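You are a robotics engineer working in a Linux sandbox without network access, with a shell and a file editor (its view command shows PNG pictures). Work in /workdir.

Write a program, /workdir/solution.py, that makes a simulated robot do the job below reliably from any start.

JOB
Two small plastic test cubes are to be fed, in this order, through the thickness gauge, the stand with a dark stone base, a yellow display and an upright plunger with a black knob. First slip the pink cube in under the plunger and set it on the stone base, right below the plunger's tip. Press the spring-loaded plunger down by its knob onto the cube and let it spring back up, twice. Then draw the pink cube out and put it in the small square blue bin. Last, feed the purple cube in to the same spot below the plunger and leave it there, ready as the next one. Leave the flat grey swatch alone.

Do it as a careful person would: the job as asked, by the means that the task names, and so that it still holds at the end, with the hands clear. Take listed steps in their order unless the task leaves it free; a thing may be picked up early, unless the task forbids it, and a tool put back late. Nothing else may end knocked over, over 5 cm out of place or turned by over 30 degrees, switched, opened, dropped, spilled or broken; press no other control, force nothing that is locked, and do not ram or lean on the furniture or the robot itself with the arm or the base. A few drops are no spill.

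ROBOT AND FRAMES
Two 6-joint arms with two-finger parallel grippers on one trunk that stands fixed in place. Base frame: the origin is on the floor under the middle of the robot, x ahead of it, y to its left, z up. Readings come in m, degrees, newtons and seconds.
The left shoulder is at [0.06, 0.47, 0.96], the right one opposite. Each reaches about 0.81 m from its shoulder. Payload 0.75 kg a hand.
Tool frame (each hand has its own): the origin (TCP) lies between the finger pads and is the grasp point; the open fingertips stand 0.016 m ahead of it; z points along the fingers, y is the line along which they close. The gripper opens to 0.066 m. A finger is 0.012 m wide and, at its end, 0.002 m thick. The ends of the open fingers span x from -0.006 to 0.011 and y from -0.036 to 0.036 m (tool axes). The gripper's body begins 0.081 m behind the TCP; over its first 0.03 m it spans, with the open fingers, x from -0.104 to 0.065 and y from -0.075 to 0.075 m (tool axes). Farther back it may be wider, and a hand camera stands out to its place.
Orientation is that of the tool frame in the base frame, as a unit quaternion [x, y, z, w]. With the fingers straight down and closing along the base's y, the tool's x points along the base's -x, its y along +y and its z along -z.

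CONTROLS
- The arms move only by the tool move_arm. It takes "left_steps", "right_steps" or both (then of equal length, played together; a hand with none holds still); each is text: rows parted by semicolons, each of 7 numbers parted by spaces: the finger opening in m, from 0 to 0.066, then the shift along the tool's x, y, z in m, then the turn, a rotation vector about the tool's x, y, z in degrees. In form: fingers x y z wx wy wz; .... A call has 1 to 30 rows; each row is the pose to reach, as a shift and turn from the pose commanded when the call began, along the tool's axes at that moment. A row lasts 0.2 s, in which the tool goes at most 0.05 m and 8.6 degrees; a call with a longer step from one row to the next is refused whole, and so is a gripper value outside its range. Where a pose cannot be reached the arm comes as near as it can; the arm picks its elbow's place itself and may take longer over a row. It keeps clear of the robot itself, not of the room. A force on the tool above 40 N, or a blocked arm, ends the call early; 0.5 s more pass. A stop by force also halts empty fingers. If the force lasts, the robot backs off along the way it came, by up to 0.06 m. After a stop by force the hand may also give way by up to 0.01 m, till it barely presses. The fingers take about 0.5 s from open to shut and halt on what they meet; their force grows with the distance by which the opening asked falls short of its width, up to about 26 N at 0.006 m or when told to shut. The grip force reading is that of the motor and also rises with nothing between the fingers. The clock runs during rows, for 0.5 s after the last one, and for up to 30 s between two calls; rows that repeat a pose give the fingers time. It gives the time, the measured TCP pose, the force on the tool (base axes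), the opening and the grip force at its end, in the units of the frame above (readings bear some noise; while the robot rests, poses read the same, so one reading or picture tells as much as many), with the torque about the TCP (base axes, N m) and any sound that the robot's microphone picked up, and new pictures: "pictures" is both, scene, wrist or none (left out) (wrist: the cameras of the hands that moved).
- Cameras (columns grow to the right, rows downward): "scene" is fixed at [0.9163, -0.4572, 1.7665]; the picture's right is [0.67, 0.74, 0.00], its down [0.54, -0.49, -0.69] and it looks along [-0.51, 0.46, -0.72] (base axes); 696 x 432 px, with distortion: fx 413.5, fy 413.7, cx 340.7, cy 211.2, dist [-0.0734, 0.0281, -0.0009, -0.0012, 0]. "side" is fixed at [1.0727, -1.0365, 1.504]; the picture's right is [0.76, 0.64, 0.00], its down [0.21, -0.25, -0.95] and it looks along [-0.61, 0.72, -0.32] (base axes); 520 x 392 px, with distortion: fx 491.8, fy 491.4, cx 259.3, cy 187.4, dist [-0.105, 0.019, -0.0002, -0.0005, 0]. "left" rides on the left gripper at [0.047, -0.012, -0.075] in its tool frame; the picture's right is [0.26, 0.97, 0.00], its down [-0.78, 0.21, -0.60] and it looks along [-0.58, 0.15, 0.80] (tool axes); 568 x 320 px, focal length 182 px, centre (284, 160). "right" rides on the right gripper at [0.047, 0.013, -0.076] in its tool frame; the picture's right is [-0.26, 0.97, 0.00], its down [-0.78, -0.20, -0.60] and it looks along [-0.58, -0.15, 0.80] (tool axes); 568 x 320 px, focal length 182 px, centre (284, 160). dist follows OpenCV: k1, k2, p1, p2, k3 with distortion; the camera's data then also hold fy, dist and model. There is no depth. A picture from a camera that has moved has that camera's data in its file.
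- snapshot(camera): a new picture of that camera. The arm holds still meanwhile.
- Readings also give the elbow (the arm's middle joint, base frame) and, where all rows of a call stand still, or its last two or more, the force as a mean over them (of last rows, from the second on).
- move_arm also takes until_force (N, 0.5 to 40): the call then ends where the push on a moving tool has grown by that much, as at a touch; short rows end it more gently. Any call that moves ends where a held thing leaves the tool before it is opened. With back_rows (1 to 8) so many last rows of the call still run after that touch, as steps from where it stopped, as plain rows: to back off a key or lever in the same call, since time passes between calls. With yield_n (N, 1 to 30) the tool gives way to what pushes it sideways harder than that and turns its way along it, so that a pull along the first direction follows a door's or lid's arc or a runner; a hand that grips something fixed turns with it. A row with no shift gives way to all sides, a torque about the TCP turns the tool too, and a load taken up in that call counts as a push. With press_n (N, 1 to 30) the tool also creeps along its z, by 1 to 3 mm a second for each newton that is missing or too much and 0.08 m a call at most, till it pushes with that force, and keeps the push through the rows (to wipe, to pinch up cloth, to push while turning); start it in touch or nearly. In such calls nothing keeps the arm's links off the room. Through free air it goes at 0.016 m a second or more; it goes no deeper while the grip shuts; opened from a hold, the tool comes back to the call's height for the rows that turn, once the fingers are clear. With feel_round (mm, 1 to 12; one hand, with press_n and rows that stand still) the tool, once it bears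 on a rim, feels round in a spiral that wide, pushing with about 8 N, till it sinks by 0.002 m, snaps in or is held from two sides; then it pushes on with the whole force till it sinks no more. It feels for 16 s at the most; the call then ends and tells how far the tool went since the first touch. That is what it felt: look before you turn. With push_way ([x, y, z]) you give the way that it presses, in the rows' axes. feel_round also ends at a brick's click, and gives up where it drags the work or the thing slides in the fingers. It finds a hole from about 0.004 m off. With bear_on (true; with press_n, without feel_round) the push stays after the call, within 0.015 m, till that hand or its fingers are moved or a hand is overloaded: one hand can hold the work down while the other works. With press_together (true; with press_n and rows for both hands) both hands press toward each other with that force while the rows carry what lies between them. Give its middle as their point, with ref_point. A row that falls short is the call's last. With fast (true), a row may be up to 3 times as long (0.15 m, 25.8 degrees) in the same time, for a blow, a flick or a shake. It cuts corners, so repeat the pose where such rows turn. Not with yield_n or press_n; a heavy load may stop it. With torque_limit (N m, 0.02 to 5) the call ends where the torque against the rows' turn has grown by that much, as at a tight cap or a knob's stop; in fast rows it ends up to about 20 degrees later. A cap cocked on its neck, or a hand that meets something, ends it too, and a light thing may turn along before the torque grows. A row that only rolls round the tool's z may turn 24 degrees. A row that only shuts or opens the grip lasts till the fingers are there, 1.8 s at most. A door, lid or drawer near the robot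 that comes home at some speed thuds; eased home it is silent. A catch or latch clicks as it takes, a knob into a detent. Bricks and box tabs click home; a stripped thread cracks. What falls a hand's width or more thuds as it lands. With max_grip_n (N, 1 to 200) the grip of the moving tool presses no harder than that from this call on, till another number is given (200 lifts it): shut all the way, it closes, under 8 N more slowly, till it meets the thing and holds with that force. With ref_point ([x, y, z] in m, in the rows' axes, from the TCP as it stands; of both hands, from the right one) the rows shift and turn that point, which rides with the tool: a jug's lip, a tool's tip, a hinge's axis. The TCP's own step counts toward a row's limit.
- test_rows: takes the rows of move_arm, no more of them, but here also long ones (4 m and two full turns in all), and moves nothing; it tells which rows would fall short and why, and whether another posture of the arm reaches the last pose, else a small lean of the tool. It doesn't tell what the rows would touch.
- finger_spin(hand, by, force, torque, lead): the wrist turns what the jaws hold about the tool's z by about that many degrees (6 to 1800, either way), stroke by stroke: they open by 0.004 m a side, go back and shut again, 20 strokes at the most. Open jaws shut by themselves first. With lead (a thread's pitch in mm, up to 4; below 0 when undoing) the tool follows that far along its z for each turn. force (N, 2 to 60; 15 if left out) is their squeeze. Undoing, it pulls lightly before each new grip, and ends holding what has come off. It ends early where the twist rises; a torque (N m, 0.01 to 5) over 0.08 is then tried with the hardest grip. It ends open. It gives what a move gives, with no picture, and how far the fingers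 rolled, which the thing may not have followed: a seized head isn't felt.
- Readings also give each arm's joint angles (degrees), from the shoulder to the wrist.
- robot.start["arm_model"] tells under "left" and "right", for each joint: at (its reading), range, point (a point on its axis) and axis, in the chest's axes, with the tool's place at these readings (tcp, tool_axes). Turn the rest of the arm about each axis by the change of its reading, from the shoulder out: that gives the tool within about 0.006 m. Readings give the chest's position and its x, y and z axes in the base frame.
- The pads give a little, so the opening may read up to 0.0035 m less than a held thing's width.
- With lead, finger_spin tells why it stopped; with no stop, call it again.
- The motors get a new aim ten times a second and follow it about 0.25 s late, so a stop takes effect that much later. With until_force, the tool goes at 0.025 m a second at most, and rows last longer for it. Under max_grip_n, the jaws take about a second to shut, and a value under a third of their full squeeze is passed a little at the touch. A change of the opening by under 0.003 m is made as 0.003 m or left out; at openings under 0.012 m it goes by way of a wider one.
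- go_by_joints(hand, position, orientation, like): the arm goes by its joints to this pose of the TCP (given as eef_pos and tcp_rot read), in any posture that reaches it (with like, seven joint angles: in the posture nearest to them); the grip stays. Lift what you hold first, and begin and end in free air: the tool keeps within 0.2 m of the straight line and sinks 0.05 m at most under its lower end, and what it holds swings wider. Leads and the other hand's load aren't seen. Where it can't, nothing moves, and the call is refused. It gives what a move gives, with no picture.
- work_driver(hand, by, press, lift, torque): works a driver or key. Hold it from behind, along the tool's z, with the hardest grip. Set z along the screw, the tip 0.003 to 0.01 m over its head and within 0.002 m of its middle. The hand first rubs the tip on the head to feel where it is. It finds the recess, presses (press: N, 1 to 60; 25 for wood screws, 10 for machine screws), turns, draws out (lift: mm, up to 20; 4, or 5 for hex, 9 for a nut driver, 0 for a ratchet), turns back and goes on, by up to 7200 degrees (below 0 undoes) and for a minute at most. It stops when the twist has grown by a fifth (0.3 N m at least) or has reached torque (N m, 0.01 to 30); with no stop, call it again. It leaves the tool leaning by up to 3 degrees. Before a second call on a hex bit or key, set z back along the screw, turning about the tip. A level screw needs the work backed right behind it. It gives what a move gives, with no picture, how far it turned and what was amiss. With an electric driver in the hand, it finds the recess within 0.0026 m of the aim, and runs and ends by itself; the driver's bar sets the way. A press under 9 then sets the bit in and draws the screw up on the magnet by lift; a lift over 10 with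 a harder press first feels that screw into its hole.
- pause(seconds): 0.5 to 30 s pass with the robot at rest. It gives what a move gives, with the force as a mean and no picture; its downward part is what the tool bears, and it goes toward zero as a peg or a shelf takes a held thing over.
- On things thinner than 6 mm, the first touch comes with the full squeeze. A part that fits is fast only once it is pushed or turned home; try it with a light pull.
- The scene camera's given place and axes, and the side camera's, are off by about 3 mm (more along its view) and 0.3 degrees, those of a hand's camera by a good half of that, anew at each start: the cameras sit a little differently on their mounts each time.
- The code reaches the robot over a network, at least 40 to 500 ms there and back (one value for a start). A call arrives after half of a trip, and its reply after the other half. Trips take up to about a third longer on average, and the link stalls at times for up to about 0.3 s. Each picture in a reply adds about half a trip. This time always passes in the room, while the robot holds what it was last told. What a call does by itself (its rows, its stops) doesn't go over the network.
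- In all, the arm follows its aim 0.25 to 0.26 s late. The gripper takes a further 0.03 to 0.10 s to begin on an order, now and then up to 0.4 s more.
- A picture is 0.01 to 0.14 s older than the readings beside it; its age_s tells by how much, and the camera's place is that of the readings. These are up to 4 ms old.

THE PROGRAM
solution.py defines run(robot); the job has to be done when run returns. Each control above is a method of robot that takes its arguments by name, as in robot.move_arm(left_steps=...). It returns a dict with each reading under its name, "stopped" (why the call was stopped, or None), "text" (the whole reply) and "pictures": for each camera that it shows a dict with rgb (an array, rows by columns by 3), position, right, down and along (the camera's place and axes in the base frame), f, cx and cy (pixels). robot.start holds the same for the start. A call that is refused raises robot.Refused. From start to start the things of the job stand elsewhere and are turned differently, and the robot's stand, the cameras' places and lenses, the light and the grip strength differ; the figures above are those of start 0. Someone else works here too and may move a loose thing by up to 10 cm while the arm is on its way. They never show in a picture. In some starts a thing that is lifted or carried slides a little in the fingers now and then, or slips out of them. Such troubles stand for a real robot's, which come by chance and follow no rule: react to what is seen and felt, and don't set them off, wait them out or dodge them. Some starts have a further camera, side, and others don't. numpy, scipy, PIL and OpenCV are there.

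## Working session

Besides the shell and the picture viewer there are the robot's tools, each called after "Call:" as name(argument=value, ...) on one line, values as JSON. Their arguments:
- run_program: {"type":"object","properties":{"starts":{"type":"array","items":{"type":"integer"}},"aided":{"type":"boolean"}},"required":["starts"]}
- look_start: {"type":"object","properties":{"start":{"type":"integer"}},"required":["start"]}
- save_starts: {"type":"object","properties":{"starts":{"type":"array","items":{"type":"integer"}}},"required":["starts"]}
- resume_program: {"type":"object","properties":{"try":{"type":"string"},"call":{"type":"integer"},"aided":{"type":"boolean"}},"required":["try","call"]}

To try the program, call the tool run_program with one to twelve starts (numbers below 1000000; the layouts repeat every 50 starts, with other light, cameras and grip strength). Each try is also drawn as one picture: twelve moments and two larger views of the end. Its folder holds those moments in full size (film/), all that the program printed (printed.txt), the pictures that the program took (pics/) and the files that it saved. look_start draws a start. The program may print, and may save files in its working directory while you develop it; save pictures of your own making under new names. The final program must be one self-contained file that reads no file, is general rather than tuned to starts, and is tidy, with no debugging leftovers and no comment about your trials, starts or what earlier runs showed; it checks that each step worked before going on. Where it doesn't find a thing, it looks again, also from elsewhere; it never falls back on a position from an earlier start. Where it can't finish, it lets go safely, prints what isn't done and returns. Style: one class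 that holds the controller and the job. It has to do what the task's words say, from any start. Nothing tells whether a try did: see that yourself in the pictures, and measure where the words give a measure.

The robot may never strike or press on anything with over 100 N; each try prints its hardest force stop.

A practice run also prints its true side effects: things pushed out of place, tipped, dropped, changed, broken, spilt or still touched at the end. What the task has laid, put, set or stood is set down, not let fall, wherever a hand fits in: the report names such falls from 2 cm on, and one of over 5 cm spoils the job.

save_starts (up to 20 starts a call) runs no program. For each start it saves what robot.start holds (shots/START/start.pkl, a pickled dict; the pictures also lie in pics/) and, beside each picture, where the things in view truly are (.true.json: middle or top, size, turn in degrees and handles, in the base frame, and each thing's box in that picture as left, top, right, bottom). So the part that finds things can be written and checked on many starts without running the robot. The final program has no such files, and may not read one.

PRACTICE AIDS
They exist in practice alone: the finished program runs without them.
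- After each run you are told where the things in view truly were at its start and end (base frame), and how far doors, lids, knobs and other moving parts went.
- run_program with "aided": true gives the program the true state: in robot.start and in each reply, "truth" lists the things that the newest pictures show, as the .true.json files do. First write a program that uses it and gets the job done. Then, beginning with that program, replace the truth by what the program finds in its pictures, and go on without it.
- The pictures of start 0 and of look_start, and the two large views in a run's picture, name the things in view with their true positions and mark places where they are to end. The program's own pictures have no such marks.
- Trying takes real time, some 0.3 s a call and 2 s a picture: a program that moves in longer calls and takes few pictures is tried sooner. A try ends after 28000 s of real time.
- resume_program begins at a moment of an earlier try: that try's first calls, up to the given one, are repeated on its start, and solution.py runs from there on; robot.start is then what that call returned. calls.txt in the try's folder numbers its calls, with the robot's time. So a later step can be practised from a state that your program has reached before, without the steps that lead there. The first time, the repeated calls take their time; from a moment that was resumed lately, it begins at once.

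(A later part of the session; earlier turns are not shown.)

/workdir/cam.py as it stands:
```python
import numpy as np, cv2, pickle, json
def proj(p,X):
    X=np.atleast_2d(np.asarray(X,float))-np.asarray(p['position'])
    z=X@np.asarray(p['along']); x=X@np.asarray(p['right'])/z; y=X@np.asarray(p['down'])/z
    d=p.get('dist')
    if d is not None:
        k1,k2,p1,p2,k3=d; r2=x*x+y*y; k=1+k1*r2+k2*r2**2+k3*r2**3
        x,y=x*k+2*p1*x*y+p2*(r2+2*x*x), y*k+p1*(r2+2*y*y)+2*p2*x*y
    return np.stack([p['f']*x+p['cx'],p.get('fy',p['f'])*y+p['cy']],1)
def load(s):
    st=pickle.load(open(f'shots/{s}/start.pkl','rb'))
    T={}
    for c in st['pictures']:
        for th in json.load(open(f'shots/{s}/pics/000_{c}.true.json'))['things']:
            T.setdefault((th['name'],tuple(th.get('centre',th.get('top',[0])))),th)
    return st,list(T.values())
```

```bash
cd /workdir && sed -n 288,650p p_job.py
```

```text
            self.park(other)
        arm = self.arms[hand]
        if not arm.used:
            pose = forward(arm, arm.park)[0]
            self.reading = self.robot.go_by_joints(
                hand=hand, position=pose[:3, 3].tolist(), like=self.reading[hand + "_joint angles"],
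                orientation=Rotation.from_matrix(pose[:3, :3]).as_quat().tolist())
            arm.command, arm.aim, arm.used = pose, arm.park, True
        arm.parked = False

    def park(self, hand):
        arm = self.arms[hand]
        if not arm.parked:
            self.travel(hand, forward(arm, arm.park + arm.errors[:6])[0])
            arm.parked = True

    # ---- seeing

    def camera_pose(self, hand, joints_read, errors):
        arm = self.arms[hand]
        return forward(arm, joints_read + errors[:6])[0] @ shifted(arm.camera, errors[6:])

    def note(self, name, pose, floor, doubt):
        """Take up a new place of a thing, which stands upright at the height `floor`."""
        rise = {"gauge": STONE_HEIGHT, "bin": 0.0}.get(name, CUBE / 2)
        self.things[name] = frame(turn(2, heading(pose)), np.r_[pose[:2, 3], floor + rise])
        self.first_places.setdefault(name, self.things[name])
        self.lost.discard(name)
        if name == "gauge":
            self.cov[:6], self.cov[:, :6] = 0.0, 0.0
            self.cov[:6, :6] = variances(doubt, doubt, 0.0007, 0.6 * DEG, 1.2 * DEG, 3 * doubt)
        else:
            self.doubts[name] = variances(doubt, doubt, 0.001, *degrees(0.7, 0.7, 6))

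    def track_gauge(self, hand, view, joints_read):
        """Fit the gauge in a hand's picture; refine its pose and the arm's errors (Kalman filter)."""
        arm, gauge = self.arms[hand], self.things["gauge"]
        slopes = np.zeros((6, len(self.cov)))
        slopes[:, :6] = np.eye(6)
        slopes[:, arm.states] = np.stack([
            step_between(gauge, view.pose @ np.linalg.solve(
                self.camera_pose(hand, joints_read, arm.errors + 1e-6 * way), gauge)) / 1e-6
            for way in np.eye(9)], axis=1)
        expected = slopes @ self.cov @ slopes.T + variances(*[0.0004] * 3, *[0.1 * DEG] * 3)
        found = fit(view, "gauge", gauge, 2 * expected)
        if not convincing(found, 0.15, 0.6):
            return False
        gain = self.cov @ slopes.T @ np.linalg.inv(expected + np.linalg.inv(found.information / 2 + np.eye(6)))
        update = gain @ found.change
        self.cov -= gain @ slopes @ self.cov
        self.cov = (self.cov + self.cov.T) / 2
        # The other things' places were measured against the gauge, so they shift with it.
        self.things = {name: shifted(pose, gauge[:3, :3] @ update[:3] * [1, 1, 0])
                       for name, pose in self.things.items()}
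        self.things["gauge"] = nudged(gauge, update[:6])
        for other in self.arms.values():
            other.errors += update[other.states]
        view.pose = self.camera_pose(hand, joints_read, arm.errors)
        return True

    def track(self, view, name):
        """Fit a cube or the bin near its known place and blend the fit in; gives the fit or None."""
        pose, doubt = self.things[name], self.doubts[name] + variances(0.0012, 0.0012, 0.0004, 0, 0, DEG)
        reach = np.linalg.norm(pose[:3, 3] - view.pose[:3, 3])
        camera = variances(*[np.hypot(view.slack[0], view.slack[1] * reach)] * 3, *[view.slack[1]] * 3)
        found = fit(view, name, pose, 2 * (doubt + camera))
        if not convincing(found, 0.35, 0.55):
            return None
        gain = doubt @ np.linalg.inv(doubt + camera + np.linalg.inv(found.information / 2 + np.eye(6)))
        self.things[name], self.doubts[name] = nudged(pose, gain @ found.change), doubt - gain @ doubt
        self.lost.discard(name)
        return found

    def track_held(self, arm, view, tool):
        """Measure how the cube sits between the fingers; it takes a clearly better fit to believe in a slide."""
        snug = variances(0.0015, 0.0012, 0.0015, *degrees(2, 2.5, 2))
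        slid = variances(0.004, 0.002, 0.004, *degrees(2, 7, 2))
        guesses = [(0.0, snug, 1.2)] + [(tilt, slid, 1 - 0.3 * abs(tilt)) for tilt in degrees(0, -15, 15, -30, 30)]
        best, most = None, 0.0
        for tilt, cov, trust in guesses:
            found = fit(view, arm.cube, tool @ nudged(arm.held, np.r_[0, 0, 0, 0, tilt, 0]), cov, 500)
            if found and found.score > 0.55 and trust * found.merit > most:
                best, most = found, trust * found.merit
        if best:
            arm.held = np.linalg.inv(tool) @ best.pose
        return bool(best)

    def relocate(self, view, name, merit, close):
        """Search a picture for a cube or the bin, and take up a find that has more than this merit.

        A picture that isn't `close` is believed only on large moves across its line of sight.
        """
        gauge = self.things.get("gauge")
        near = WORK_MIDDLE if gauge is None else gauge[:3, 3]
        floors = {BENCH: 0.45, near[2]: 0.12} if name in CUBES and gauge is not None else {BENCH: 0.45}
        place = None
        for floor, radius in floors.items():
            found = search(view, name, floor, near, radius)
            if not found or found.merit <= merit:
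                continue
            middle = found.pose[:3, 3]
            sight = unit(view.pose[:3, 3] - middle)
            on_stone = gauge is not None and box_distance(local(gauge, middle) * [1, 1, 0], GAUGE_PARTS["stone"]) <= 0
            taken = any(np.linalg.norm(self.things[other][:3, 3] - middle) < 0.7 * CUBE
                        for other in set(view.solids) - {name, "gauge"})
            news = (close or name in self.lost
                    or np.linalg.norm(np.cross(sight, self.things[name][:3, 3] - middle)) > 0.025)
            if on_stone == (floor > BENCH) and not taken and sight[2] > 0.2 and news:
                place, merit = (found.pose, floor), found.merit
        if place:
            self.note(name, *place, 0.008)
            self.track(view, name)
        return bool(place)

    def survey(self, view, close):
        """Bring the things that no hand holds up to date; gives the names of those seen."""
        if "gauge" in self.lost:
            found = search(view, "gauge", BENCH, WORK_MIDDLE, 0.5)
            if found:
                self.note("gauge", found.pose, BENCH, 0.008)
        seen = set()
        for name in self.loose:
            if self.holder(name):
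                continue
            view.solids = {other: pose for other, pose in self.things.items()
                           if other not in self.lost and not self.holder(other)}
            found = self.track(view, name) if name not in self.lost else None
            sure = found and found.score > 0.85
            if sure or self.relocate(view, name, 1.2 * found.merit if found else 0.0, close) or found:
                seen.add(name)
            elif close and name not in self.lost:
                scan = edge_scan(view, name, self.things[name], 2)
                if scan and scan.share > 0.6 and colour_fill(view, name, scan) < 0.15:
                    self.lost.add(name)
        return seen

    def look(self, camera):
        """Take a picture and bring all things in it up to date; `self.seen` names them."""
        view = make_view(self.robot.snapshot(camera=camera)["pictures"][camera])
        if camera not in HANDS:
            self.seen = self.survey(view, close=False)
            return view
        arm, seen = self.arms[camera], set()
        joints_read = inverse(arm, view.pose @ np.linalg.inv(arm.camera))
        view.pose = self.camera_pose(camera, joints_read, arm.errors)
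        tool = forward(arm, joints_read + arm.errors[:6])[0]
        if arm.cube:
            if self.track_held(arm, view, tool):
                seen.add(arm.cube)
            blind_out(view, placed(tool @ arm.held, skin(CUBE_BOX, CUBE)))
        for finger in finger_sections(self.reading[camera + "_gripper_width"], FINGER[:, 0]):
            for first in range(len(FINGER) - 1):
                blind_out(view, placed(tool, finger[first:first + 2].reshape(-1, 3)))
        self.cov[arm.states, arm.states] += variances(*degrees(0.05, 0.07, 0.07, 0.15, 0.15, 0.2), *[0.0002] * 3)
        view.slack = (0.002, 0.5 * DEG) if arm.calibrated else (0.01, 4 * DEG)
        tracked = "gauge" not in self.lost and self.track_gauge(camera, view, joints_read)
        if not tracked:
            found = search(view, "gauge", BENCH, WORK_MIDDLE, 0.5)
            if found:
                self.note("gauge", found.pose, BENCH, 3 * view.slack[0])
                tracked = self.track_gauge(camera, view, joints_read)
        if tracked:
            view.slack = (0.001, 0.3 * DEG) if arm.calibrated else (0.003, 0.7 * DEG)
            seen.add("gauge")
        self.seen = seen | self.survey(view, close=arm.calibrated)
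        return view

    def look_at(self, hands, target, side=0.0, pitch=58 * DEG, distance=0.24):
        """Bring a hand's camera to a clear view of a point and look; None if no hand can."""
        azimuth, steeper, farther = choices(np.arange(-120, 121, 10) * DEG, np.arange(-30, 21, 10) * DEG,
                                            (0, 0.05, 0.1))
        rotations, sight = pointing(azimuth, pitch + steeper), unit(np.array([-0.38, 0.0, 0.92]))
        for hand in hands:
            arm = self.arms[hand]
            poses = frame(rotations, target - rotations @ arm.camera[:3, 3]
                          - (distance + farther[:, None]) * (rotations @ sight))
            radial = np.arctan2(*(target - arm.shoulder)[1::-1])
            costs = 3 * np.abs(azimuth - radial - side) + 2 * np.abs(steeper) + 6 * steeper ** 2 + 10 * farther
            choice = self.choose([hand], poses[:, None], costs, WIDE, arm.held, wanted=0.04, least=0.025)
            if choice:
                if not arm.cube and self.clearance(hand, self.joints(hand)[None], WIDE)[0] > 0.01:
                    arm.opening = WIDE
                self.travel(hand, choice.poses[0])
                return self.look(hand)
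        return None

    def views_of(self, hands, target, pitch, distance):
        """Look at a point from one side after another."""
        for side in degrees(0, 30, -30):
            view = self.look_at(hands, target, side, pitch, distance)
            if view:
                yield view

    def find(self, name):
        """Look, from more and more places, for a thing whose place isn't known."""
        middle = self.things["gauge"][:3, 3] if "gauge" in self.things else WORK_MIDDLE
        last = [self.things[name][:3, 3]] if name in self.things else []
        around = [np.r_[middle[:2] + shift, BENCH] for shift in ((-0.08, -0.08), (0.05, -0.18), (-0.1, 0.08))]
        for hand in self.nearest_hands():
            for target, distance in [(place, 0.2) for place in last] + [(place, 0.3) for place in last + around]:
                if name in self.lost:
                    self.look_at([hand], target, pitch=(55 if distance < 0.3 else 75) * DEG, distance=distance)
            if name in self.lost:
                self.park(hand)
                for camera in self.fixed_cameras:
                    self.look(camera)
        if name in self.lost:
            raise RuntimeError(f"{TITLES[name]} is nowhere to be seen")

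    def sight_gauge(self, hand):
        """Look at the gauge from one side or another till it is seen."""
        target = placed(self.things["gauge"], [[-0.01, 0.0, 0.02]])[0]
        if not any("gauge" in self.seen for _ in self.views_of([hand], target, 58 * DEG, 0.24)):
            self.lost.add("gauge")
            raise RuntimeError("the gauge isn't where it was")

    def calibrate(self, hand):
        """Have an arm measure its errors on the gauge before it goes close to anything."""
        if not self.arms[hand].calibrated:
            self.sight_gauge(hand)
            for side in degrees(30, -30):
                self.look_at([hand], placed(self.things["gauge"], [[-0.01, 0.0, 0.04]])[0], side, 50 * DEG, 0.22)
            self.arms[hand].calibrated = True

    def still_at(self, name, before, tolerance):
        """Whether, for all that is known, a thing is within `tolerance` of the pose `before`."""
        now = self.things[name]
        turned = (heading(now) - heading(before) + np.pi / 4) % (np.pi / 2) - np.pi / 4
        return name not in self.lost and np.linalg.norm((now - before)[:3, 3]) < tolerance and abs(turned) < 7 * DEG

    def unmoved(self, hand, name, tolerance):
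        """Look, and tell whether a thing is seen within `tolerance` of where it was thought to be."""
        before = self.things[name]
        self.look(hand)
        return name in self.seen and self.still_at(name, before, tolerance)

    def inspect(self, hands, name):
        """Look at a cube or the bin from close by till it is seen."""
        for _ in range(2):
            self.find(name)
            target = self.things[name][:3, 3] + 0.01 * UP
            for _ in self.views_of(hands, target, (70 if name == "bin" else 50) * DEG, 0.19):
                if name in self.seen:
                    return
                if name in self.lost:
                    break
            self.lost.add(name)
        raise RuntimeError(f"{TITLES[name]} can't be seen from close by")

    # ---- taking cubes and setting them down

    def on_stone(self, cube):
        return local(self.things["gauge"], cube[:3, 3])[2] > -0.005

    def grasp_poses(self, rotation, point, cube):
        """Tool poses before, near and at a cube, which comes to lie at that point of the tool."""
        stations = ((0.074, 0.015), (0.05, 0.01), (0.027, 0.006), (0, 0)) if self.on_stone(cube) else (
            (0.053, 0.053), (0.035, 0.035), (0.02, 0.02), (0, 0))
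        return line_of_approach(holding_at(rotation, point, cube[:3, 3]), stations)

    def grasp_way(self, hands, name, cube, rough=False):
        """The best way to take a cube at that pose by two of its faces, or None.

        A rough way may be steep, askew or off centre; the closing fingers then turn or drag the cube.
        """
        pitches = degrees(22, 19, 25, 30, 36, 45) if self.on_stone(cube) else degrees(35, 39, 44, 50, 57)
        face, skew, pitch = choices(np.arange(4) * np.pi / 2, np.arange(-44, 45, 4) * DEG,
                                    np.r_[pitches, degrees(62, 74, 86) if rough else []])
        rotations = pointing(heading(cube) + face + skew, pitch)
        costs = np.where(rough | (np.abs(skew) < 13 * DEG), 7 * np.abs(skew) + 6 * np.abs(pitch - pitches[0]), np.inf)
        best = None
        for opening, aside, ahead, extra in GRIPS if rough else GRIPS[:2]:
            point = GRIP_POINT + [0.0, aside, ahead]
            dragged = local(self.things["gauge"], cube[:3, 3] - aside * rotations[..., 1]) * [1, 1, 0] - 0.01 * UP
            falls = aside and self.on_stone(cube) and box_distance(dragged, GAUGE_PARTS["stone"]) > -0.004
            if not best or extra < best.cost:
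                way = self.choose(hands, self.grasp_poses(rotations, point, cube),
                                  np.where(falls, np.inf, costs + extra), (opening, CUBE), ignore=(name,))
                if way and (not best or way.cost < best.cost):
                    best, way.point, way.opening = way, point, opening
        return best

    def pick(self, hand, name, rough):
        """Take a cube between the fingertips and lift it clear."""
        arm = self.arms[hand]
        self.calibrate(hand)
        for _ in range(5):
            way = self.grasp_way([hand], name, self.things[name], rough)
            if not way:
                return
            self.set_fingers(hand, way.opening)
            self.travel(hand, way.poses[0])
            if self.unmoved(hand, name, 0.012):
                arm.exit = (way.poses[3, 2, 3] + 0.01, way.poses[0])
                self.settle(hand, self.grasp_poses(way.rotation, way.point, self.things[name])[2], 0.003)
                if self.unmoved(hand, name, 0.006):
                    break
                self.withdraw(hand)
            if name not in self.seen:
                arm.snags.append(self.joints(hand))
                self.inspect([hand], name)
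        else:
            raise RuntimeError(f"{TITLES[name]} doesn't stay in place")
        self.settle(hand, self.grasp_poses(way.rotation, way.point, self.things[name])[3], 0.0016)
        self.set_fingers(hand, SHUT)
        if not 0.7 * CUBE < self.reading[hand + "_gripper_width"] < (1.5 if rough else 1.15) * CUBE:
            self.set_fingers(hand, way.opening)
            arm.snags.append(self.joints(hand))
            self.lost.add(name)
            raise RuntimeError(f"the fingers got no square hold of {TITLES[name]}")
        tool, raised = self.tool(hand), self.on_stone(self.things[name])
        upright = turn(2, np.arctan2(tool[1, 2], tool[0, 2]))
        arm.cube, arm.held = name, np.linalg.inv(tool) @ frame(upright, self.things[name][:3, 3])
        arm.held[1, 3] = 0.0
        if not raised:
            arm.exit = (tool[2, 3], shifted(tool, 0.03 * UP))
        self.withdraw(hand)
        self.look(hand)

    def fetch(self, name, delivery):
        """Get a cube into a hand for which `delivery` finds a way, by way of the bench if need be."""
        for _ in range(4):
            for hand, arm in self.arms.items():
                if arm.cube == name and delivery([hand], arm.held):
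                    return hand
                self.set_aside(hand)
            self.find(name)
            cube = self.things[name]
            hold = frame(pointing(0, (22 if self.on_stone(cube) else 35) * DEG).T, GRIP_POINT)
            costs = {way.hand: way.cost for hand in HANDS if (way := delivery([hand], hold))}
            able = [hand for hand in costs if costs[hand] < min(costs.values()) + 4]
            if not able:
                break
            if way := self.grasp_way(able, name, cube):
                self.pick(way.hand, name, rough=False)
            elif way := self.grasp_way(HANDS, name, cube, rough=True):
                self.pick(way.hand, name, rough=True)
                self.set_aside(way.hand)
            else:
                self.inspect(self.nearest_hands(), name)
        raise RuntimeError(f"no hand can take {TITLES[name]} where it has to go")

    def set_down(self, hand, pose, floor, opening):
        """Lower the held cube from just above `pose` until the arm no longer sinks, and let go."""
        self.glide(hand, shifted(pose, 0.001 * UP), pace=0.003)
        for _ in range(6):
            height = (self.tool(hand) - pose)[2, 3]
            self.push(hand, shifted(pose, (height - 0.003) * UP))
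            miss = (self.tool(hand) - pose)[:3, 3]
            stalled = height - miss[2] < 0.0008 and miss[2] < 0.002
            if (stalled and np.hypot(*miss[:2]) < 0.0015) or miss[2] < -0.006:
                break
        self.let_go(hand, floor, opening)

    def let_go(self, hand, floor, opening):
        arm = self.arms[hand]
        name, cube = arm.cube, self.tool(hand) @ arm.held
        arm.cube, arm.held = None, None
        self.note(name, cube, floor, 0.004)
        self.set_fingers(hand, opening)
        self.withdraw(hand)

    def set_aside(self, hand):
```

```bash
cd /workdir && cat p_vision.py p_dbg.py p_drop.py ff.sh
```

```text
# ------------------------------------------------------------------ vision

# Colours, as polygons in the plane (log of red over green, log of blue over green).
COLOURS = {
    "pink": ((0.15, 0.03), (0.22, 0.17), (0.4, 0.27), (0.95, 0.27), (0.95, -0.2), (0.55, -0.16)),
    "purple": ((0.02, 0.13), (0.02, 1.3), (1.2, 1.3), (1.2, 0.3), (0.33, 0.3), (0.12, 0.16)),
    "bin": ((-0.33, 0.17), (-0.05, 0.48), (-0.26, 2.0), (-2.9, 2.0), (-2.9, 0.45)),
    "gauge": ((0.14, -0.457), (-0.05, -0.6), (-0.1, -2.9), (0.324, -2.9), (0.27, -1.3)),
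}
# Mixes of red, green and blue that fall off when going outward across an edge.
ANY_EDGE = (0.0, 0.0, 0.0)
YELLOW = (0.21, 0.49, -0.7)
BLUE = (-0.7, 0.0, 0.7)
LIGHT = (0.33, 0.33, 0.33)
DARK = (-0.45, -0.45, -0.1)
CUBE_CUES = {"pink": (0.75, -1.3, 0.55), "purple": (0.35, -1.25, 0.9)}
CREASE_WEIGHT = 0.3
EDGE_SWELL = 0.5


def colour_masks(rgb):
    """For each thing, the pixels that have its colour."""
    logs = np.log(cv2.GaussianBlur(rgb, (0, 0), 0.7) + 2)
    x, y = np.moveaxis(np.rint(100 * (logs[..., ::2] - logs[..., 1:2] + 3)).clip(0, 499).astype(int), 2, 0)
    masks = {}
    for name, polygon in COLOURS.items():
        table = cv2.fillPoly(np.zeros((500, 500), np.uint8), [np.int32(100 * np.add(polygon, 3))], 1)
        masks[name] = table[y, x] * (logs.max(axis=2) > np.log(24))
    return masks


def make_view(picture, slack=(0.004, 0.3 * DEG)):
    """A picture with its camera, whose place and direction are in doubt by `slack`.

    `blind` marks the pixels that the hand covers; `solids` are the things that may hide others.
    """
    axes = np.stack([picture["right"], picture["down"], picture["along"]], axis=1)
    rgb = np.asarray(picture["rgb"], np.float32)
    lens = np.array([[picture["f"], 0, picture["cx"] - 0.5],
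                     [0, picture.get("fy", picture["f"]), picture["cy"] - 0.5], [0, 0, 1]])
    return SimpleNamespace(
        pose=frame(Rotation.from_matrix(axes).as_matrix(), picture["position"]), lens=lens,
        dist=np.array(picture.get("dist", np.zeros(5)), float), slack=slack, rgb=rgb,
        masks=colour_masks(rgb), blind=np.zeros(rgb.shape[:2], np.uint8), solids={})


def project(view, points):
    """Pixels of base-frame points; those behind the camera land far outside."""
    seen = local(view.pose, np.asarray(points))
    x, y = np.clip(seen[..., :2] / np.maximum(seen[..., 2:], 1e-3), -30, 30).T
    k1, k2, p1, p2, k3 = view.dist
    r2 = np.minimum(x * x + y * y, 2.0)
    radial = 1 + r2 * (k1 + r2 * (k2 + r2 * k3))
    bent = np.stack([x * radial + 2 * p1 * x * y + p2 * (r2 + 2 * x * x),
                     y * radial + 2 * p2 * x * y + p1 * (r2 + 2 * y * y)], axis=-1)
    return bent * view.lens.diagonal()[:2] + view.lens[:2, 2]


def ray(view, pixel):
    """Base-frame way through a pixel, scaled to a depth of 1."""
    flat = cv2.undistortPoints(np.array([[pixel]], float), view.lens, view.dist)[0, 0]
    return view.pose[:3, :3] @ np.r_[flat, 1.0]


def blind_out(view, corners, grow=0.002):
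    """Mark the pixels covered by a convex body as blind."""
    grown = (corners[:, None] + grow * np.vstack([np.eye(3), -np.eye(3)])).reshape(-1, 3)
    cv2.fillConvexPoly(view.blind, cv2.convexHull(project(view, grown).astype(np.int32)), 1)


def in_sight(view, pixels):
    rows, columns = view.blind.shape
    ok = ((pixels > 2) & (pixels < [columns - 3, rows - 3])).all(axis=-1)
    ok[ok] = view.blind[pixels[ok, 1].astype(int), pixels[ok, 0].astype(int)] == 0
    return ok


def blobs(view, name):
    """Middle and area of the patches of a thing's colour, the largest first."""
    mask = cv2.morphologyEx(view.masks[name] & ~view.blind, cv2.MORPH_OPEN, np.ones((3, 3), np.uint8))
    mask = cv2.morphologyEx(mask, cv2.MORPH_CLOSE, np.ones((3, 3), np.uint8))
    found = []
    for contour in cv2.findContours(mask, cv2.RETR_EXTERNAL, cv2.CHAIN_APPROX_NONE)[0]:
        hull = cv2.moments(cv2.convexHull(contour))
        if hull["m00"] >= 8 and cv2.contourArea(contour) > 0.3 * hull["m00"]:
            middle = np.array([hull["m10"], hull["m01"]]) / hull["m00"]
            found.append((middle, hull["m00"] + len(contour) / 2))
    return sorted(found, key=lambda blob: -blob[1])


def box_edges(box, radius, eye, count, cue, creases=True):
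    """Visible edges of a rounded box: (points, tangent, outward way, cue, weight)."""
    low, high, edges = np.add(box[0], radius), np.subtract(box[1], radius), []
    for along, side_b, side_c in product(range(3), (-1, 1), (-1, 1)):
        b, c = (along + 1) % 3, (along + 2) % 3
        tangent, face_b, face_c = np.eye(3)[along], side_b * np.eye(3)[b], side_c * np.eye(3)[c]
        points = np.tile(np.where(face_b + face_c > 0, high, low), (count, 1))
        points[:, along] += (high - low)[along] * (np.arange(count) + 0.5) / count
        look = (eye - points[0]) * (1 - tangent)
        sees_b, sees_c = look @ face_b > radius, look @ face_c > radius
        if sees_b != sees_c:
            outward = unit(look @ face_b * face_c - look @ face_c * face_b) * (1 if sees_b else -1)
            edges.append((points + radius * outward, tangent, outward, cue, 1.0))
        elif sees_b and creases:
            edges.append((points + radius * unit(face_b + face_c), tangent, face_b - face_c,
                          ANY_EDGE, CREASE_WEIGHT))
    return edges


def rod_edges(box, eye, count, cue, ends):
    """Visible edges of the upright cylinder that fills a box."""
    (low, high), edges = np.array(box), []
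    radius, foot = (high[0] - low[0]) / 2, np.r_[(low + high)[:2] / 2, 0.0]
    look = unit((eye - foot) * [1, 1, 0])
    across = np.array([-look[1], look[0], 0.0])
    heights = np.outer(low[2] + (high[2] - low[2]) * (np.arange(count) + 0.5) / count, UP)
    for side in (-1, 1):
        edges.append((foot + side * radius * across + heights, UP, side * across, cue, 1.0))
    for end, angle in product(ends, (-0.5, 0.0, 0.5)):
        height = high[2] if end > 0 else low[2]
        spoke = (np.cos(angle) * look + np.sin(angle) * across) * (-1 if (eye[2] - height) * end > 0 else 1)
        edges.append(((foot + radius * spoke + height * UP)[None], np.array([-spoke[1], spoke[0], 0.0]),
                      end * UP, cue, 1.0))
    return edges


def screen_edges():
    """Both edges of the black frame round the gauge's screen."""
    edges = []
    for (inset, cue), side in product(((0.0, DARK), (SCREEN.bezel, LIGHT)), (-1, 1)):
        half, low, high = SCREEN.half - inset, SCREEN.low + inset, SCREEN.high - inset
        level = [(SCREEN.x, y, high if side > 0 else low) for y in np.linspace(-0.8, 0.8, 6) * half]
        upright = [(SCREEN.x, side * half, z) for z in np.linspace(low, high, 5)[1:4]]
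        edges += [(np.array(level), np.eye(3)[1], side * UP, cue, 1.0),
                  (np.array(upright), UP, side * np.eye(3)[1], cue, 1.0)]
    return edges


def stacked(edges):
    counts = [len(edge[0]) for edge in edges]
    return [np.vstack([edge[0] for edge in edges])] + [
        np.repeat([edge[k] for edge in edges], counts, axis=0) for k in range(1, 5)]


def behind(points, eye, box, grow):
    """Which points a box, grown by a margin, hides from the eye."""
    way = points - eye + 1e-12
    near, far = (np.subtract(box[0], grow) - eye) / way, (np.add(box[1], grow) - eye) / way
    enter, leave = np.minimum(near, far).max(1), np.maximum(near, far).min(1)
    return (enter < leave) & (enter < 1) & (leave > 0)


def outline(name, eye):
    """Edge samples of a thing as seen from `eye`, all in the thing's frame."""
    if name == "bin":
        return stacked(box_edges(BIN_BOX, 0.002, eye, 8, BLUE, creases=False))
    if name in CUBE_CUES:
        return stacked(box_edges(CUBE_BOX, 0.0006, eye, 6, CUBE_CUES[name]))
    knob = rod_edges(GAUGE_PARTS["knob"], eye, 3, DARK, (-1, 1))
    if name == "knob":
        return stacked(knob)
    parts = {
        "stone": box_edges(GAUGE_PARTS["stone"], 0.002, eye, 8, DARK),
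        "display": box_edges(GAUGE_PARTS["display"], 0.0085, eye, 6, YELLOW, creases=False),
        "bracket": box_edges(GAUGE_PARTS["bracket"], 0.0005, eye, 2, DARK, creases=False),
        "column": rod_edges(GAUGE_PARTS["column"], eye, 10, ANY_EDGE, (1,)),
        "plunger": rod_edges(GAUGE_PARTS["plunger"], eye, 12, ANY_EDGE, ()),
        "knob": knob,
    }
    if unit(eye - [SCREEN.x, 0.0, SCREEN.low])[0] < -0.35:
        parts["display"] += screen_edges()
    owner = np.concatenate([[part] * len(edge[0]) for part in parts for edge in parts[part]])
    samples = stacked(sum(parts.values(), []))
    hidden = np.any([behind(samples[0], eye, box, 0.001) & (owner != part)
                     for part, box in GAUGE_PARTS.items()], axis=0)
    return [field[~hidden] for field in samples]


def edge_scan(view, name, pose, reach):
    """Edge strength along each visible sample's normal, and how the samples move with the pose."""
    eye = view.pose[:3, 3]
    points, tangents, outward, cues, weights = outline(name, local(pose, eye))
    places = placed(pose, points)
    pixels = project(view, places)
    ok = in_sight(view, pixels)
    for other, place in view.solids.items():
        if other != name:
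            for box in SOLIDS[other]:
                ok &= ~behind(local(place, places), local(place, eye), box, -0.002)
    if ok.sum() < 10:
        return None

    def motion(way):
        return (project(view, placed(pose, points + 1e-5 * way)) - pixels) / 1e-5

    along = unit(motion(tangents))
    normals = along[:, ::-1] * [-1, 1]
    normals *= np.sign((motion(outward) * normals).sum(1))[:, None]
    slopes = np.stack([(motion(axis) * normals).sum(1) for axis in np.eye(3)], axis=1)
    offsets = np.arange(-reach - 0.5, reach + 0.6, 0.5)
    lines = pixels[ok, None] + offsets[:, None] * normals[ok, None]
    colours = sum(cv2.remap(view.rgb, (lines + k * along[ok, None]).astype(np.float32), None,
                            cv2.INTER_CUBIC, borderMode=cv2.BORDER_REPLICATE) for k in (-1, 0, 1)) / 3
    fall = colours[:, :-2] - colours[:, 2:]
    strength = np.where(cues[ok].any(axis=1)[:, None], np.einsum("nsc,nc->ns", fall, cues[ok]).clip(0),
                        np.sqrt((fall ** 2).mean(axis=2)))
    return SimpleNamespace(offsets=offsets[1:-1], strength=strength / (strength + 12),
                           jacobian=np.c_[slopes, np.cross(points, slopes)][ok], weights=weights[ok],
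                           share=ok.mean(), inside=(pixels + pixels.mean(axis=0))[ok] / 2)


def colour_fill(view, name, scan):
    """Share of the points half way inside an outline that have the thing's colour."""
    x, y = np.rint(scan.inside[in_sight(view, scan.inside)]).astype(int).T
    return view.masks[name][y, x].mean() if name != "gauge" and name in view.masks and len(x) else 1.0


def best_shift(scan, cov, draws):
    """Small change of pose that puts most samples on edges, by the cross-entropy method."""
    random, mean, samples = np.random.default_rng(0), np.zeros(6), np.arange(len(scan.weights))
    for blur in np.geomspace(scan.offsets[-1] / 3, 1.0, 9):
        gain = gaussian_filter1d(scan.strength ** 2, blur, axis=1) * scan.weights[:, None]
        gain[:, [0, -1]] = 0
        steps = mean + random.standard_normal((draws, 6)) @ np.linalg.cholesky(cov + 1e-14 * np.eye(6)).T
        index = np.rint(2 * (steps @ scan.jacobian.T + scan.offsets[-1])).astype(int)
        score = gain[samples, index.clip(0, len(scan.offsets) - 1)].sum(axis=1)
        elite = steps[np.argsort(-score)[:max(draws // 16, 20)]]
        mean, cov = elite.mean(axis=0), 1.3 * np.cov(elite.T)
    return mean


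def nearest_edges(scan):
    """Offset, to a part of a pixel, and strength of the edge next to each sample."""
    samples, last = np.arange(len(scan.weights)), len(scan.offsets) - 2
    peak = (scan.strength * np.exp(-0.2 * scan.offsets ** 2)).argmax(axis=1).clip(1, last)
    for _ in range(2):
        peak = (peak - 1 + np.argmax([scan.strength[samples, peak + k] for k in (-1, 0, 1)], 0)).clip(1, last)
    before, top, after = (scan.strength[samples, peak + k] for k in (-1, 0, 1))
    fine = 0.5 * (before - after) / np.minimum(before - 2 * top + after, -1e-6)
    return scan.offsets[peak] + 0.5 * fine.clip(-1, 1), top


def fit(view, name, guess, cov, draws=1000):
    """Fit a thing's edges to a picture, from a guess with covariance `cov` along its own axes.

    Gives the pose, the information that the picture holds on it and the change from the guess
    that the picture alone asks for. `share` tells how much of the outline is in sight, `score`
    how much of that lies on edges and `fill` how well the colour agrees. None if out of sight.
    """
    pose, scan = guess, edge_scan(view, name, guess, 2)
    if scan is None:
        return None
    spread = np.sqrt(np.einsum("ni,ij,nj->n", scan.jacobian, cov, scan.jacobian).mean())
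    for scale in (1.0, 0.35, 0.12):
        if scale * spread > 0.5:
            scan = edge_scan(view, name, pose, int(np.clip(2.5 * scale * spread, 3, 36)))
            if scan is None:
                return None
            pose = nudged(pose, best_shift(scan, cov * scale ** 2, draws))
    prior = np.linalg.inv(cov)
    for _ in range(3):
        scan = edge_scan(view, name, pose, 3)
        if scan is None:
            return None
        offsets, strength = nearest_edges(scan)
        rim = scan.weights > CREASE_WEIGHT  # blur widens or narrows the whole outline a little
        gone, step, swell = step_between(guess, pose), np.zeros(6), 0.0
        for softness in (1.0, 0.6, 0.4, 0.4):
            misses = offsets - scan.jacobian @ step - swell * rim
            weights = scan.weights * (strength / 0.4) ** 2 / (1 + (misses / softness) ** 2)
            pull = weights * rim / (weights @ rim + EDGE_SWELL ** -2)
            weighted = scan.jacobian.T * weights - np.outer(scan.jacobian.T @ (weights * rim), pull)
            information = weighted @ scan.jacobian
            step = np.linalg.solve(information + prior, weighted @ offsets - prior @ gone)
            swell = pull @ (offsets - scan.jacobian @ step)
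        pose = nudged(pose, step)
    on_edge = (np.abs(misses) < 0.9) & (strength > 0.22)
    change = np.linalg.solve(information + 1e-3 * np.eye(6), (information + prior) @ step_between(guess, pose))
    return SimpleNamespace(pose=pose, information=information, change=change, share=scan.share,
                           score=np.average(on_edge, weights=scan.weights ** 2), fill=colour_fill(view, name, scan),
                           merit=np.average(weights / scan.weights, weights=scan.weights))


def convincing(found, share, score):
    return bool(found) and found.share > share and found.score > score and found.fill > 0.55


def search(view, name, floor, near, radius):
    """Find a thing that stands at the height `floor`, within `radius` of the point `near`."""
    size, rise, period = {"gauge": (0.058, 0.14 + STONE_HEIGHT, 360),
                          "bin": (0.09, BIN_HEIGHT / 2, 90)}.get(name, (0.0245, CUBE / 2, 90))
    middle = {"gauge": [-0.02, 0.0, 0.14], "bin": [0.0, 0.0, rise]}.get(name, [0.0, 0.0, 0.0])
    eye, slack, best, tried = view.pose[:3, 3], view.slack, None, 0
    for pixel, area in blobs(view, name):
        way = ray(view, pixel)
        by_size = view.lens[0, 0] * size * np.sqrt(np.linalg.norm(way) / area)
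        doubt = np.hypot(slack[0], slack[1] * by_size) + 0.1 * size
        weights = np.array([(way[2] / doubt) ** 2, (0.2 * by_size) ** -2])
        depth = weights @ [(floor + rise - eye[2]) / way[2], by_size] / weights.sum()
        centre = eye + depth * way
        if (not 0.68 < by_size / max(depth, 1e-6) < 1.9 or abs(centre[2] - floor - rise) > 3 * doubt
                or np.linalg.norm((centre - near)[:2]) > radius or tried == 3):
            continue
        tried += 1
        for yaw in np.arange(0, period, 15) * DEG:
            rotation = turn(2, yaw)
            away = rotation.T @ way / np.sqrt(weights.sum())
            cov = np.diag([(0.12 * size) ** 2] * 3 + [(slack[1] + 0.6 * DEG) ** 2] * 2 + [(8 * DEG) ** 2])
            cov[:3, :3] += np.outer(away, away)
            guess = frame(rotation, centre - rotation @ middle)
            guess, cov = settled_on(guess, cov, floor + rise - middle[2], np.hypot(slack[0], slack[1] * depth))
            found = fit(view, name, guess, cov, draws=320)
            if (convincing(found, 0.4 if name == "gauge" else 0.55, 0.75 if name in CUBE_CUES else 0.55)
                    and (not best or found.merit > best.merit)):
                best = found
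    return best


def settled_on(guess, cov, height, doubt):
    """An upright guess and its covariance, given that its origin lies at a known height."""
    gain = cov[:, 2] / (cov[2, 2] + doubt ** 2)
    return nudged(guess, gain * (height - guess[2, 3])), cov - np.outer(gain, cov[2])




# ---- development only
import pickle, traceback, builtins, time as _time
_LOG=[]; _TXT=[]
def _f(v,k=1000,n=1): return (np.round(np.array(v)*k,n) if n else np.round(np.array(v)*k).astype(int)).tolist()
def _p(*a): _TXT.append(' '.join(map(str,a)))
def print(*a):
    _p('##',*a)
    if not str(a[0]).startswith('done'): builtins.print(*a)
class Dbg(GaugeJob):
    def t(s): return f"[{s.reading['time']:.0f}]"
    def look(s,camera):
        lost=set(s.lost); t0=_time.process_time()
        v=super().look(camera); seen=s.seen
        o=f"{s.t()} look {camera} ({_time.process_time()-t0:.1f}s) "
        for n in sorted(seen):
            if s.holder(n):
                h=s.arms[camera].held; o+=f"held {_f(h[:3,3])} p{np.degrees(np.arctan2(h[0,0],h[2,0])):.0f} "
            else: o+=f"{n} {_f(s.things[n][:3,3])}/{heading(s.things[n])/DEG:.0f} "
        if s.lost-lost: o+=f"LOST {s.lost-lost} "
        if camera in HANDS: o+=f"err {_f(s.arms[camera].errors[:6],1/DEG)} {_f(s.arms[camera].errors[6:])}"
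        _p(o)
        _LOG.append(dict(cam=camera,t=s.reading['time'],rgb=v.rgb.astype('u1'),pose=v.pose.copy(),lens=v.lens,dist=v.dist,blind=v.blind,things=dict(s.things),seen=seen,
            held=(s.arms[camera].cube,s.tool(camera)@s.arms[camera].held) if camera in HANDS and s.arms[camera].held is not None else None,tool=s.tool(camera) if camera in HANDS else None))
        return v
    def travel(s,hand,goal):
        _p(f"{s.t()} travel {hand} {_f(goal[:3,3],n=0)} az {np.degrees(np.arctan2(goal[1,2],goal[0,2])):.0f} pitch {-np.degrees(np.arcsin(goal[2,2])):.0f} q {_f(inverse(s.arms[hand],goal),1/DEG,0)}")
        super().travel(hand,goal)
    def glide(s,hand,*poses,**k):
        super().glide(hand,*poses,**k)
        _p(f"   glide {_f(poses[-1][:3,3])} miss {_f((s.tool(hand)-poses[-1])[:3,3])} F {s.reading[hand+'_wrist_force']} w {s.reading[hand+'_gripper_width']}")
    def push(s,hand,pose):
        super().push(hand,pose)
        _p(f"   push at {_f(s.tool(hand)[:3,3])} miss {_f((s.tool(hand)-pose)[:3,3])} F {s.reading[hand+'_wrist_force']}")
    def send(s,hand,*a,**k):
        try: super().send(hand,*a,**k)
        finally:
            if s.reading.get('stopped') or 'sound' in s.reading.get('text',''): _p('   TEXT',s.reading['text'][:400].replace('\n',' | '))
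    def off_spot(s,name):
        m=super().off_spot(name); _p(f"## off_spot {name} {m*1000:.1f}",_f(local(s.things['gauge'],s.things[name][:3,3]))); return m
    def bin_way(s,hands,held):
        t0=_time.process_time(); w=super().bin_way(hands,held); _p(f"   bin_way {hands} {w and (w.hand,_f(w.lift),round(w.cost,1))} {_time.process_time()-t0:.1f}s"); return w
    def set_aside(s,hand):
        if s.arms[hand].cube: _p('## set aside',hand)
        super().set_aside(hand)
def run(robot):
    try: Dbg(robot).run()
    except Exception: print(traceback.format_exc())
    finally: pickle.dump(_LOG,open('log.pkl','wb')); open('dbg.txt','w').write('\n'.join(_TXT)+'\n')


class Drop(Dbg):
    def follow(s,hand,path):
        arm=s.arms[hand]
        if not hasattr(s,'plan'):
            r=np.random.default_rng(int(s.robot.start['pictures']['scene']['rgb'].sum())); s.plan=int(r.integers(0,3)); s.frac=r.uniform(.2,1); s.n=0
        if arm.cube and len(path)>5 and not arm.exit:
            s.n+=1
            if s.n==s.plan+1:
                k=max(1,int(len(path)*s.frac)-1); super(Drop,s).follow(hand,path[:k]); path=path[k:]
                _p('## DROP',arm.cube,_f(s.tool(hand)[:3,3],n=0))
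                s.robot.move_arm(**{hand+'_steps':'; '.join(['0.03 0 0 0 0 0 0']*4+['0 0 0 0 0 0 0']*3)})
        super(Drop,s).follow(hand,path)
Dbg=Drop
# usage: ff.sh mode seed
export OMP_NUM_THREADS=1
timeout 560 python3 fake.py $1 "range(0,50,2)" $2 > w/f1.txt 2>&1 &
timeout 560 python3 fake.py $1 "range(1,50,2)" $2 > w/f2.txt 2>&1; wait
cat w/f1.txt w/f2.txt | sort -n > w/f_$1.txt; echo "$1: ok $(grep -c ' ok ' w/f_$1.txt) of $(wc -l < w/f_$1.txt)"
```

```bash
cd /workdir && sed -n 262,296p p_job.py && cat fake.py | head -220
```

```text
        """Go to a pose, raising the shoulder and folding the elbow on the way so as to keep clear."""
        arm = self.arms[hand]
        if arm.parked:
            self.unpark(hand)
        start, end = self.joints(hand), inverse(arm, goal)
        opening = max(arm.opening, self.reading[hand + "_gripper_width"])
        share, lift, fold = np.meshgrid(np.linspace(0, 1, int(np.abs(end - start) @ LEVERS / 0.04) + 2),
                                        np.arange(0, 33, 2) * DEG, np.arange(0, 61, 6) * DEG, indexing="ij")
        lattice = start + share[..., None] * (end - start)
        lattice[..., 1] -= lift + fold / 2
        lattice[..., 2] += fold
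        room = self.clearance(hand, lattice.reshape(-1, 6), opening, arm.held).reshape(share.shape)
        costs = (1 + 3 * lift + 1.5 * fold + 1e4 * (lattice[..., 2] > 160 * DEG)
                 + np.interp(room, (-0.05, 0.0, 0.005, 0.015, 0.035), (1e4, 500, 60, 12, 0)))
        if arm.cube:  # carry it low and over the bench, in case it slips
            x, _, z = np.moveaxis(forward(arm, lattice)[0][..., :3, 3], -1, 0)
            costs += 20 * (z - BENCH).clip(0) + 200 * (min(x[0, 0, 0], x[-1, 0, 0]) - x).clip(0)
        path = paced(arm, lattice[cheapest_walk(costs)])
        if self.clearance(hand, path, opening, arm.held).min() < min(0.004, room[0, 0, 0], room[-1, 0, 0]) - 0.002:
            arm.snags.append(end)
            raise RuntimeError(f"there is no clear path for the {hand} arm")
        self.follow(hand, path)

    def unpark(self, hand):
        """Bring an arm into the work space, once the other has left it."""
        for other in HANDS:
            self.park(other)
        arm = self.arms[hand]
        if not arm.used:
            pose = forward(arm, arm.park)[0]
            self.reading = self.robot.go_by_joints(
                hand=hand, position=pose[:3, 3].tolist(), like=self.reading[hand + "_joint angles"],
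                orientation=Rotation.from_matrix(pose[:3, :3]).as_quat().tolist())
            arm.command, arm.aim, arm.used = pose, arm.park, True
        arm.parked = False
import sys,time,traceback,numpy as np
from types import SimpleNamespace
src=''.join(open(f).read() for f in ('p_geom.py','p_vision.py','p_arm.py','p_job.py'))
exec(compile(src,'joined','exec')); open('joined','w').write(src)
from cam import load
USUAL_LAG[:]=0
class Ref(Exception): pass
def truth(s):
    st,T=load(s)
    A=[t for t in T if 'anvil' in t['name']][0]
    C=[t for t in T if 'calibration cube' in t['name'] and t['centre'][2]<.9 and t['centre'][0]<.6][:2];B=[t for t in T if 'printed tray' in t['name']][0]
    f=lambda p,z,y: frame(turn(2,y*DEG),[p[0],p[1],z])
    return st,dict(gauge=f(A['top'],.891,A['yaw']+90)@frame(turn(1,-1.3*DEG)),pink=f(C[0]['centre'],.87,C[0]['yaw']),purple=f(C[1]['centre'],.87,C[1]['yaw']),bin=f(B['centre'],.86,B['yaw']))
class Fake(GaugeJob):
    def __init__(s,n,mode,seed=0):
        st,s.T=truth(n); s.rng=np.random.default_rng(n*100+seed); s.mode=mode; s.out=[]; s.rows=0; s.looks=0; s.grip={}; s.minroom=1; s.moved=False; s.slips=0; s.notes=[]; s.minq=180
        def gbj(hand,position,orientation,like):
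            s.reading=dict(s.reading); s.reading[hand+'_eef_pos']=position; s.reading[hand+'_tcp_rot']=orientation; return s.reading
        super().__init__(SimpleNamespace(start=st,Refused=Ref,go_by_joints=gbj)); s.reading=dict(st)
    def free(s,name,p,yaw=0):
        g=s.T['gauge']; box=BIN_BOX if name=='bin' else CUBE_BOX; pts=placed(frame(turn(2,yaw),p),skin(box,.005)); pts[:,2]=.87
        if p[0]<.29: return False
        obs=[(g,GAUGE_PARTS['stone']),(g@frame(turn(2,45*DEG),[-.027,.155,0]),([-.035,-.015,-1],[.035,.015,1])),(g@frame(turn(2,45*DEG),[.083,.123,0]),([-.065,-.065,-1],[.065,.065,1]))]+[(g,b) for b in KEEP_OUT]
        obs+=[(s.T[o],BIN_BOX if o=='bin' else CUBE_BOX) for o in ('pink','purple','bin') if o!=name]
        if any(box_distance(local(pl,np.vstack([pts,np.r_[p[:2],.87]])),b).min()<.005 for pl,b in obs): return False
        if name=='bin' and any(box_distance(local(frame(turn(2,yaw),p),s.T[o][:3,3]),BIN_BOX)<.015 for o in CUBES): return False
        return min(np.hypot(*(p-a.shoulder)[:2]) for a in s.arms.values())<.78
    def shove(s,name,centre,lo,hi):
        for _ in range(200):
            a=s.rng.uniform(0,7); p=centre+s.rng.uniform(lo,hi)*np.array([np.cos(a),np.sin(a),0]); p[2]=.86 if name=='bin' else .87
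            yaw=heading(s.T[name]) if lo else s.rng.uniform(0,7)
            if s.free(name,p,yaw): s.T[name]=frame(turn(2,yaw),p); return
    def send(s,hand,aims,rest=1):
        arm=s.arms[hand]; aims=np.array(list(aims) or [arm.aim]); s.rows+=len(aims)+rest+3
        s.minq=min(s.minq,aims[:,2].min()/DEG)
        q=aims[-1]; s.top=max(getattr(s,'top',0),forward(arm,aims)[0][:,2,3].max()); s.front=min(getattr(s,'front',1),forward(arm,aims)[0][:,0,3].min() if arm.cube else 1); pose=forward(arm,q)[0]; s.reading['stopped']=None
        keep=s.things; s.things=dict(s.T); fp=s.first_places; s.first_places={'gauge':s.T['gauge']}
        ign=('knob','plunger','pink','purple') if arm.exit else ()
        room=s.clearance(hand,aims,s.reading[hand+'_gripper_width'],arm.held,ign,True).min() if not(arm.exit and arm.cube and len(aims)==1) else 1
        s.things=keep; s.first_places=fp
        if room<s.minroom: s.minroom=room; s.where=sys._getframe(2).f_code.co_name+'/'+sys._getframe(3).f_code.co_name
        g=s.T['gauge']; tip=local(g,placed(pose,[PRESS_POINT]))[0]
        if np.hypot(*tip[:2])<.012 and .15<tip[2]<KNOB_TOP-STROKE: pose=shifted(pose,(KNOB_TOP-STROKE-tip[2])*UP)
        if hand in s.grip:
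            n,h=s.grip[hand]; c=pose@h; low=placed(c,skin(CUBE_BOX,CUBE))[:,2].min()
            fl=.891 if box_distance(local(g,c[:3,3])*[1,1,0],GAUGE_PARTS['stone'])<=0 else .864 if np.abs(local(s.T['bin'],c[:3,3])[:2]).max()<.04 else .86
            if low<fl: pose=shifted(pose,(fl-low)*UP); c=pose@h
            s.T[n]=c
            if arm.opening>0:
                if low-fl>.012: s.notes.append(f'fall{(low-fl)*1000:.0f}')
                lean=c[:3,2]*[1,1,0]; s.T[n]=frame(turn(2,np.arctan2(pose[1,2],pose[0,2])),np.r_[c[:2,3],fl+.01]-.2*lean*.05); del s.grip[hand]
            elif s.mode=='slip' and len(aims)>3 and s.slips<2 and s.rng.random()<.15:
                s.slips+=1; del s.grip[hand]; s.notes.append('slip')
                if fl==.86: s.shove(n,c[:3,3].copy(),0,.04)
                if s.T[n] is c: s.T[n]=frame(turn(2,s.rng.uniform(0,7)),np.r_[c[:2,3],fl+.01])
        elif arm.opening==0 and s.reading[hand+'_gripper_width']>.02:
            for n in CUBES:
                d=local(pose,s.T[n][:3,3])-GRIP_POINT
                if np.hypot(d[0],d[2])<.009 and abs(d[1])<s.reading[hand+'_gripper_width']/2-.008:
                    h=np.linalg.inv(pose)@frame(turn(2,np.arctan2(pose[1,2],pose[0,2])),s.T[n][:3,3]); h[1,3]=0; s.grip[hand]=(n,h)
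        s.reading[hand+'_gripper_width']=.019 if hand in s.grip else arm.opening
        s.reading[hand+'_eef_pos']=pose[:3,3]; s.reading[hand+'_tcp_rot']=Rotation.from_matrix(pose[:3,:3]).as_quat()
        arm.command,arm.aim=pose,q
        if s.mode in('pink','purple','bin') and not s.moved and np.linalg.norm(pose[:3,3]-s.T[s.mode][:3,3])<.13:
            s.moved=True; s.shove(s.mode,s.T[s.mode][:3,3].copy(),.04,.1)
        if s.mode=='stone' and s.presses==2 and not s.moved and np.linalg.norm(pose[:3,3]-s.T['pink'][:3,3])<.1:
            s.moved=True
            while True:
                p=s.rng.uniform([-.042,-.047],[.082,.047])
                if .04<np.hypot(*p)<.1 and np.hypot(p[0]-.0656,p[1])>.028: break
            s.T['pink']=frame(s.T['pink'][:3,:3],placed(g,[[*p,.01]])[0]); s.notes.append(f'@{p[0]*1000:.0f},{p[1]*1000:.0f}')
        if arm.cube and hand not in s.grip:
            name,arm.cube,arm.held=arm.cube,None,None; s.note(name,s.tool(hand),BENCH,.02); s.lost.add(name); raise RuntimeError('slipped')
    def survey(s,view,close): 
        for n,p in s.T.items(): s.upd(n)
        return set(s.T)
    def upd(s,n): s.things[n]=s.T[n].copy(); s.first_places.setdefault(n,s.things[n]); s.lost.discard(n)
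    def look(s,cam):
        s.looks+=1; seen=set()
        if cam not in HANDS:
            for n in s.T:
                if not s.holder(n) and s.rng.random()<.6 and np.abs(local(s.T['bin'],s.T[n][:3,3])[:2]).max()>.04 or n=='bin' and s.rng.random()<.6: s.upd(n)
            return None
        arm=s.arms[cam]; v=s.__dict__.setdefault('v'+cam,None) or make_view(s.robot.start['pictures'][cam]); s.__dict__['v'+cam]=v
        tool=s.tool(cam); v.pose=tool@arm.camera; v.blind[:]=0
        if arm.cube: blind_out(v,placed(tool@arm.held,skin(CUBE_BOX,CUBE))); seen.add(arm.cube); arm.held=s.grip[cam][1]
        for finger in finger_sections(s.reading[cam+'_gripper_width'],FINGER[:,0]):
            for k in range(len(FINGER)-1): blind_out(v,placed(tool,finger[k:k+2].reshape(-1,3)))
        for n in s.T:
            if s.holder(n): continue
            v.solids={o:p for o,p in s.T.items() if not s.holder(o)} if n!='gauge' else {}
            sc=edge_scan(v,n,s.T[n],2); same=n not in s.lost and np.linalg.norm((s.T[n]-s.things[n])[:3,3])<.006
            if sc and sc.share>(.15 if n=='gauge' else .35 if same else .55) and (same or unit(v.pose[:3,3]-s.T[n][:3,3])[2]>.17): s.upd(n); seen.add(n)
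            elif n!='gauge' and not same and n not in s.lost:
                sc=edge_scan(v,n,s.things[n],2)
                if sc and sc.share>.6: s.lost.add(n)
        s.seen=seen; return v
    def knob_is_up(s,hand): return True
    def pink_in_bin(s):
        s.look(s.nearest_hands()[0])
        return np.abs(local(s.T['bin'],s.T['pink'][:3,3])[:2]).max()<.035
    def set_aside(s,hand):
        if s.arms[hand].cube: s.notes.append('aside')
        super().set_aside(hand)
    def pick(s,hand,name,rough):
        steep=rough
        s.notes.append(hand[0].upper()+name[1]+'!'*steep); super().pick(hand,name,steep)
if __name__=='__main__':
    mode=sys.argv[1]; ns=eval(sys.argv[2]); real=print
    for n in ns:
        out=[]; print=lambda *a: out.append(' '.join(map(str,a)))
        j=Fake(n,mode,int(sys.argv[3]) if len(sys.argv)>3 else 0); t=time.process_time()
        try: j.run()
        except Exception: out.append('not '+traceback.format_exc())
        bad=[o for o in out if not o.startswith('done') and not o.startswith('not done')]
        ok=not any(o.startswith('not') for o in out)
        real(n,'ok ' if ok else 'FAIL',f'{j.rows*.2:.0f}s L{j.looks} cpu{time.process_time()-t:.0f} room{j.minroom*1000:.0f}'+(f'({j.where})' if j.minroom<.003 else '')+f' el{j.minq:.0f} top{j.top:.2f} x{j.front:.2f}',' '.join(j.notes),'|',sorted(set(b.split(': ',1)[-1] if not b.startswith('not') else b for b in bad)) or '',flush=True)
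```

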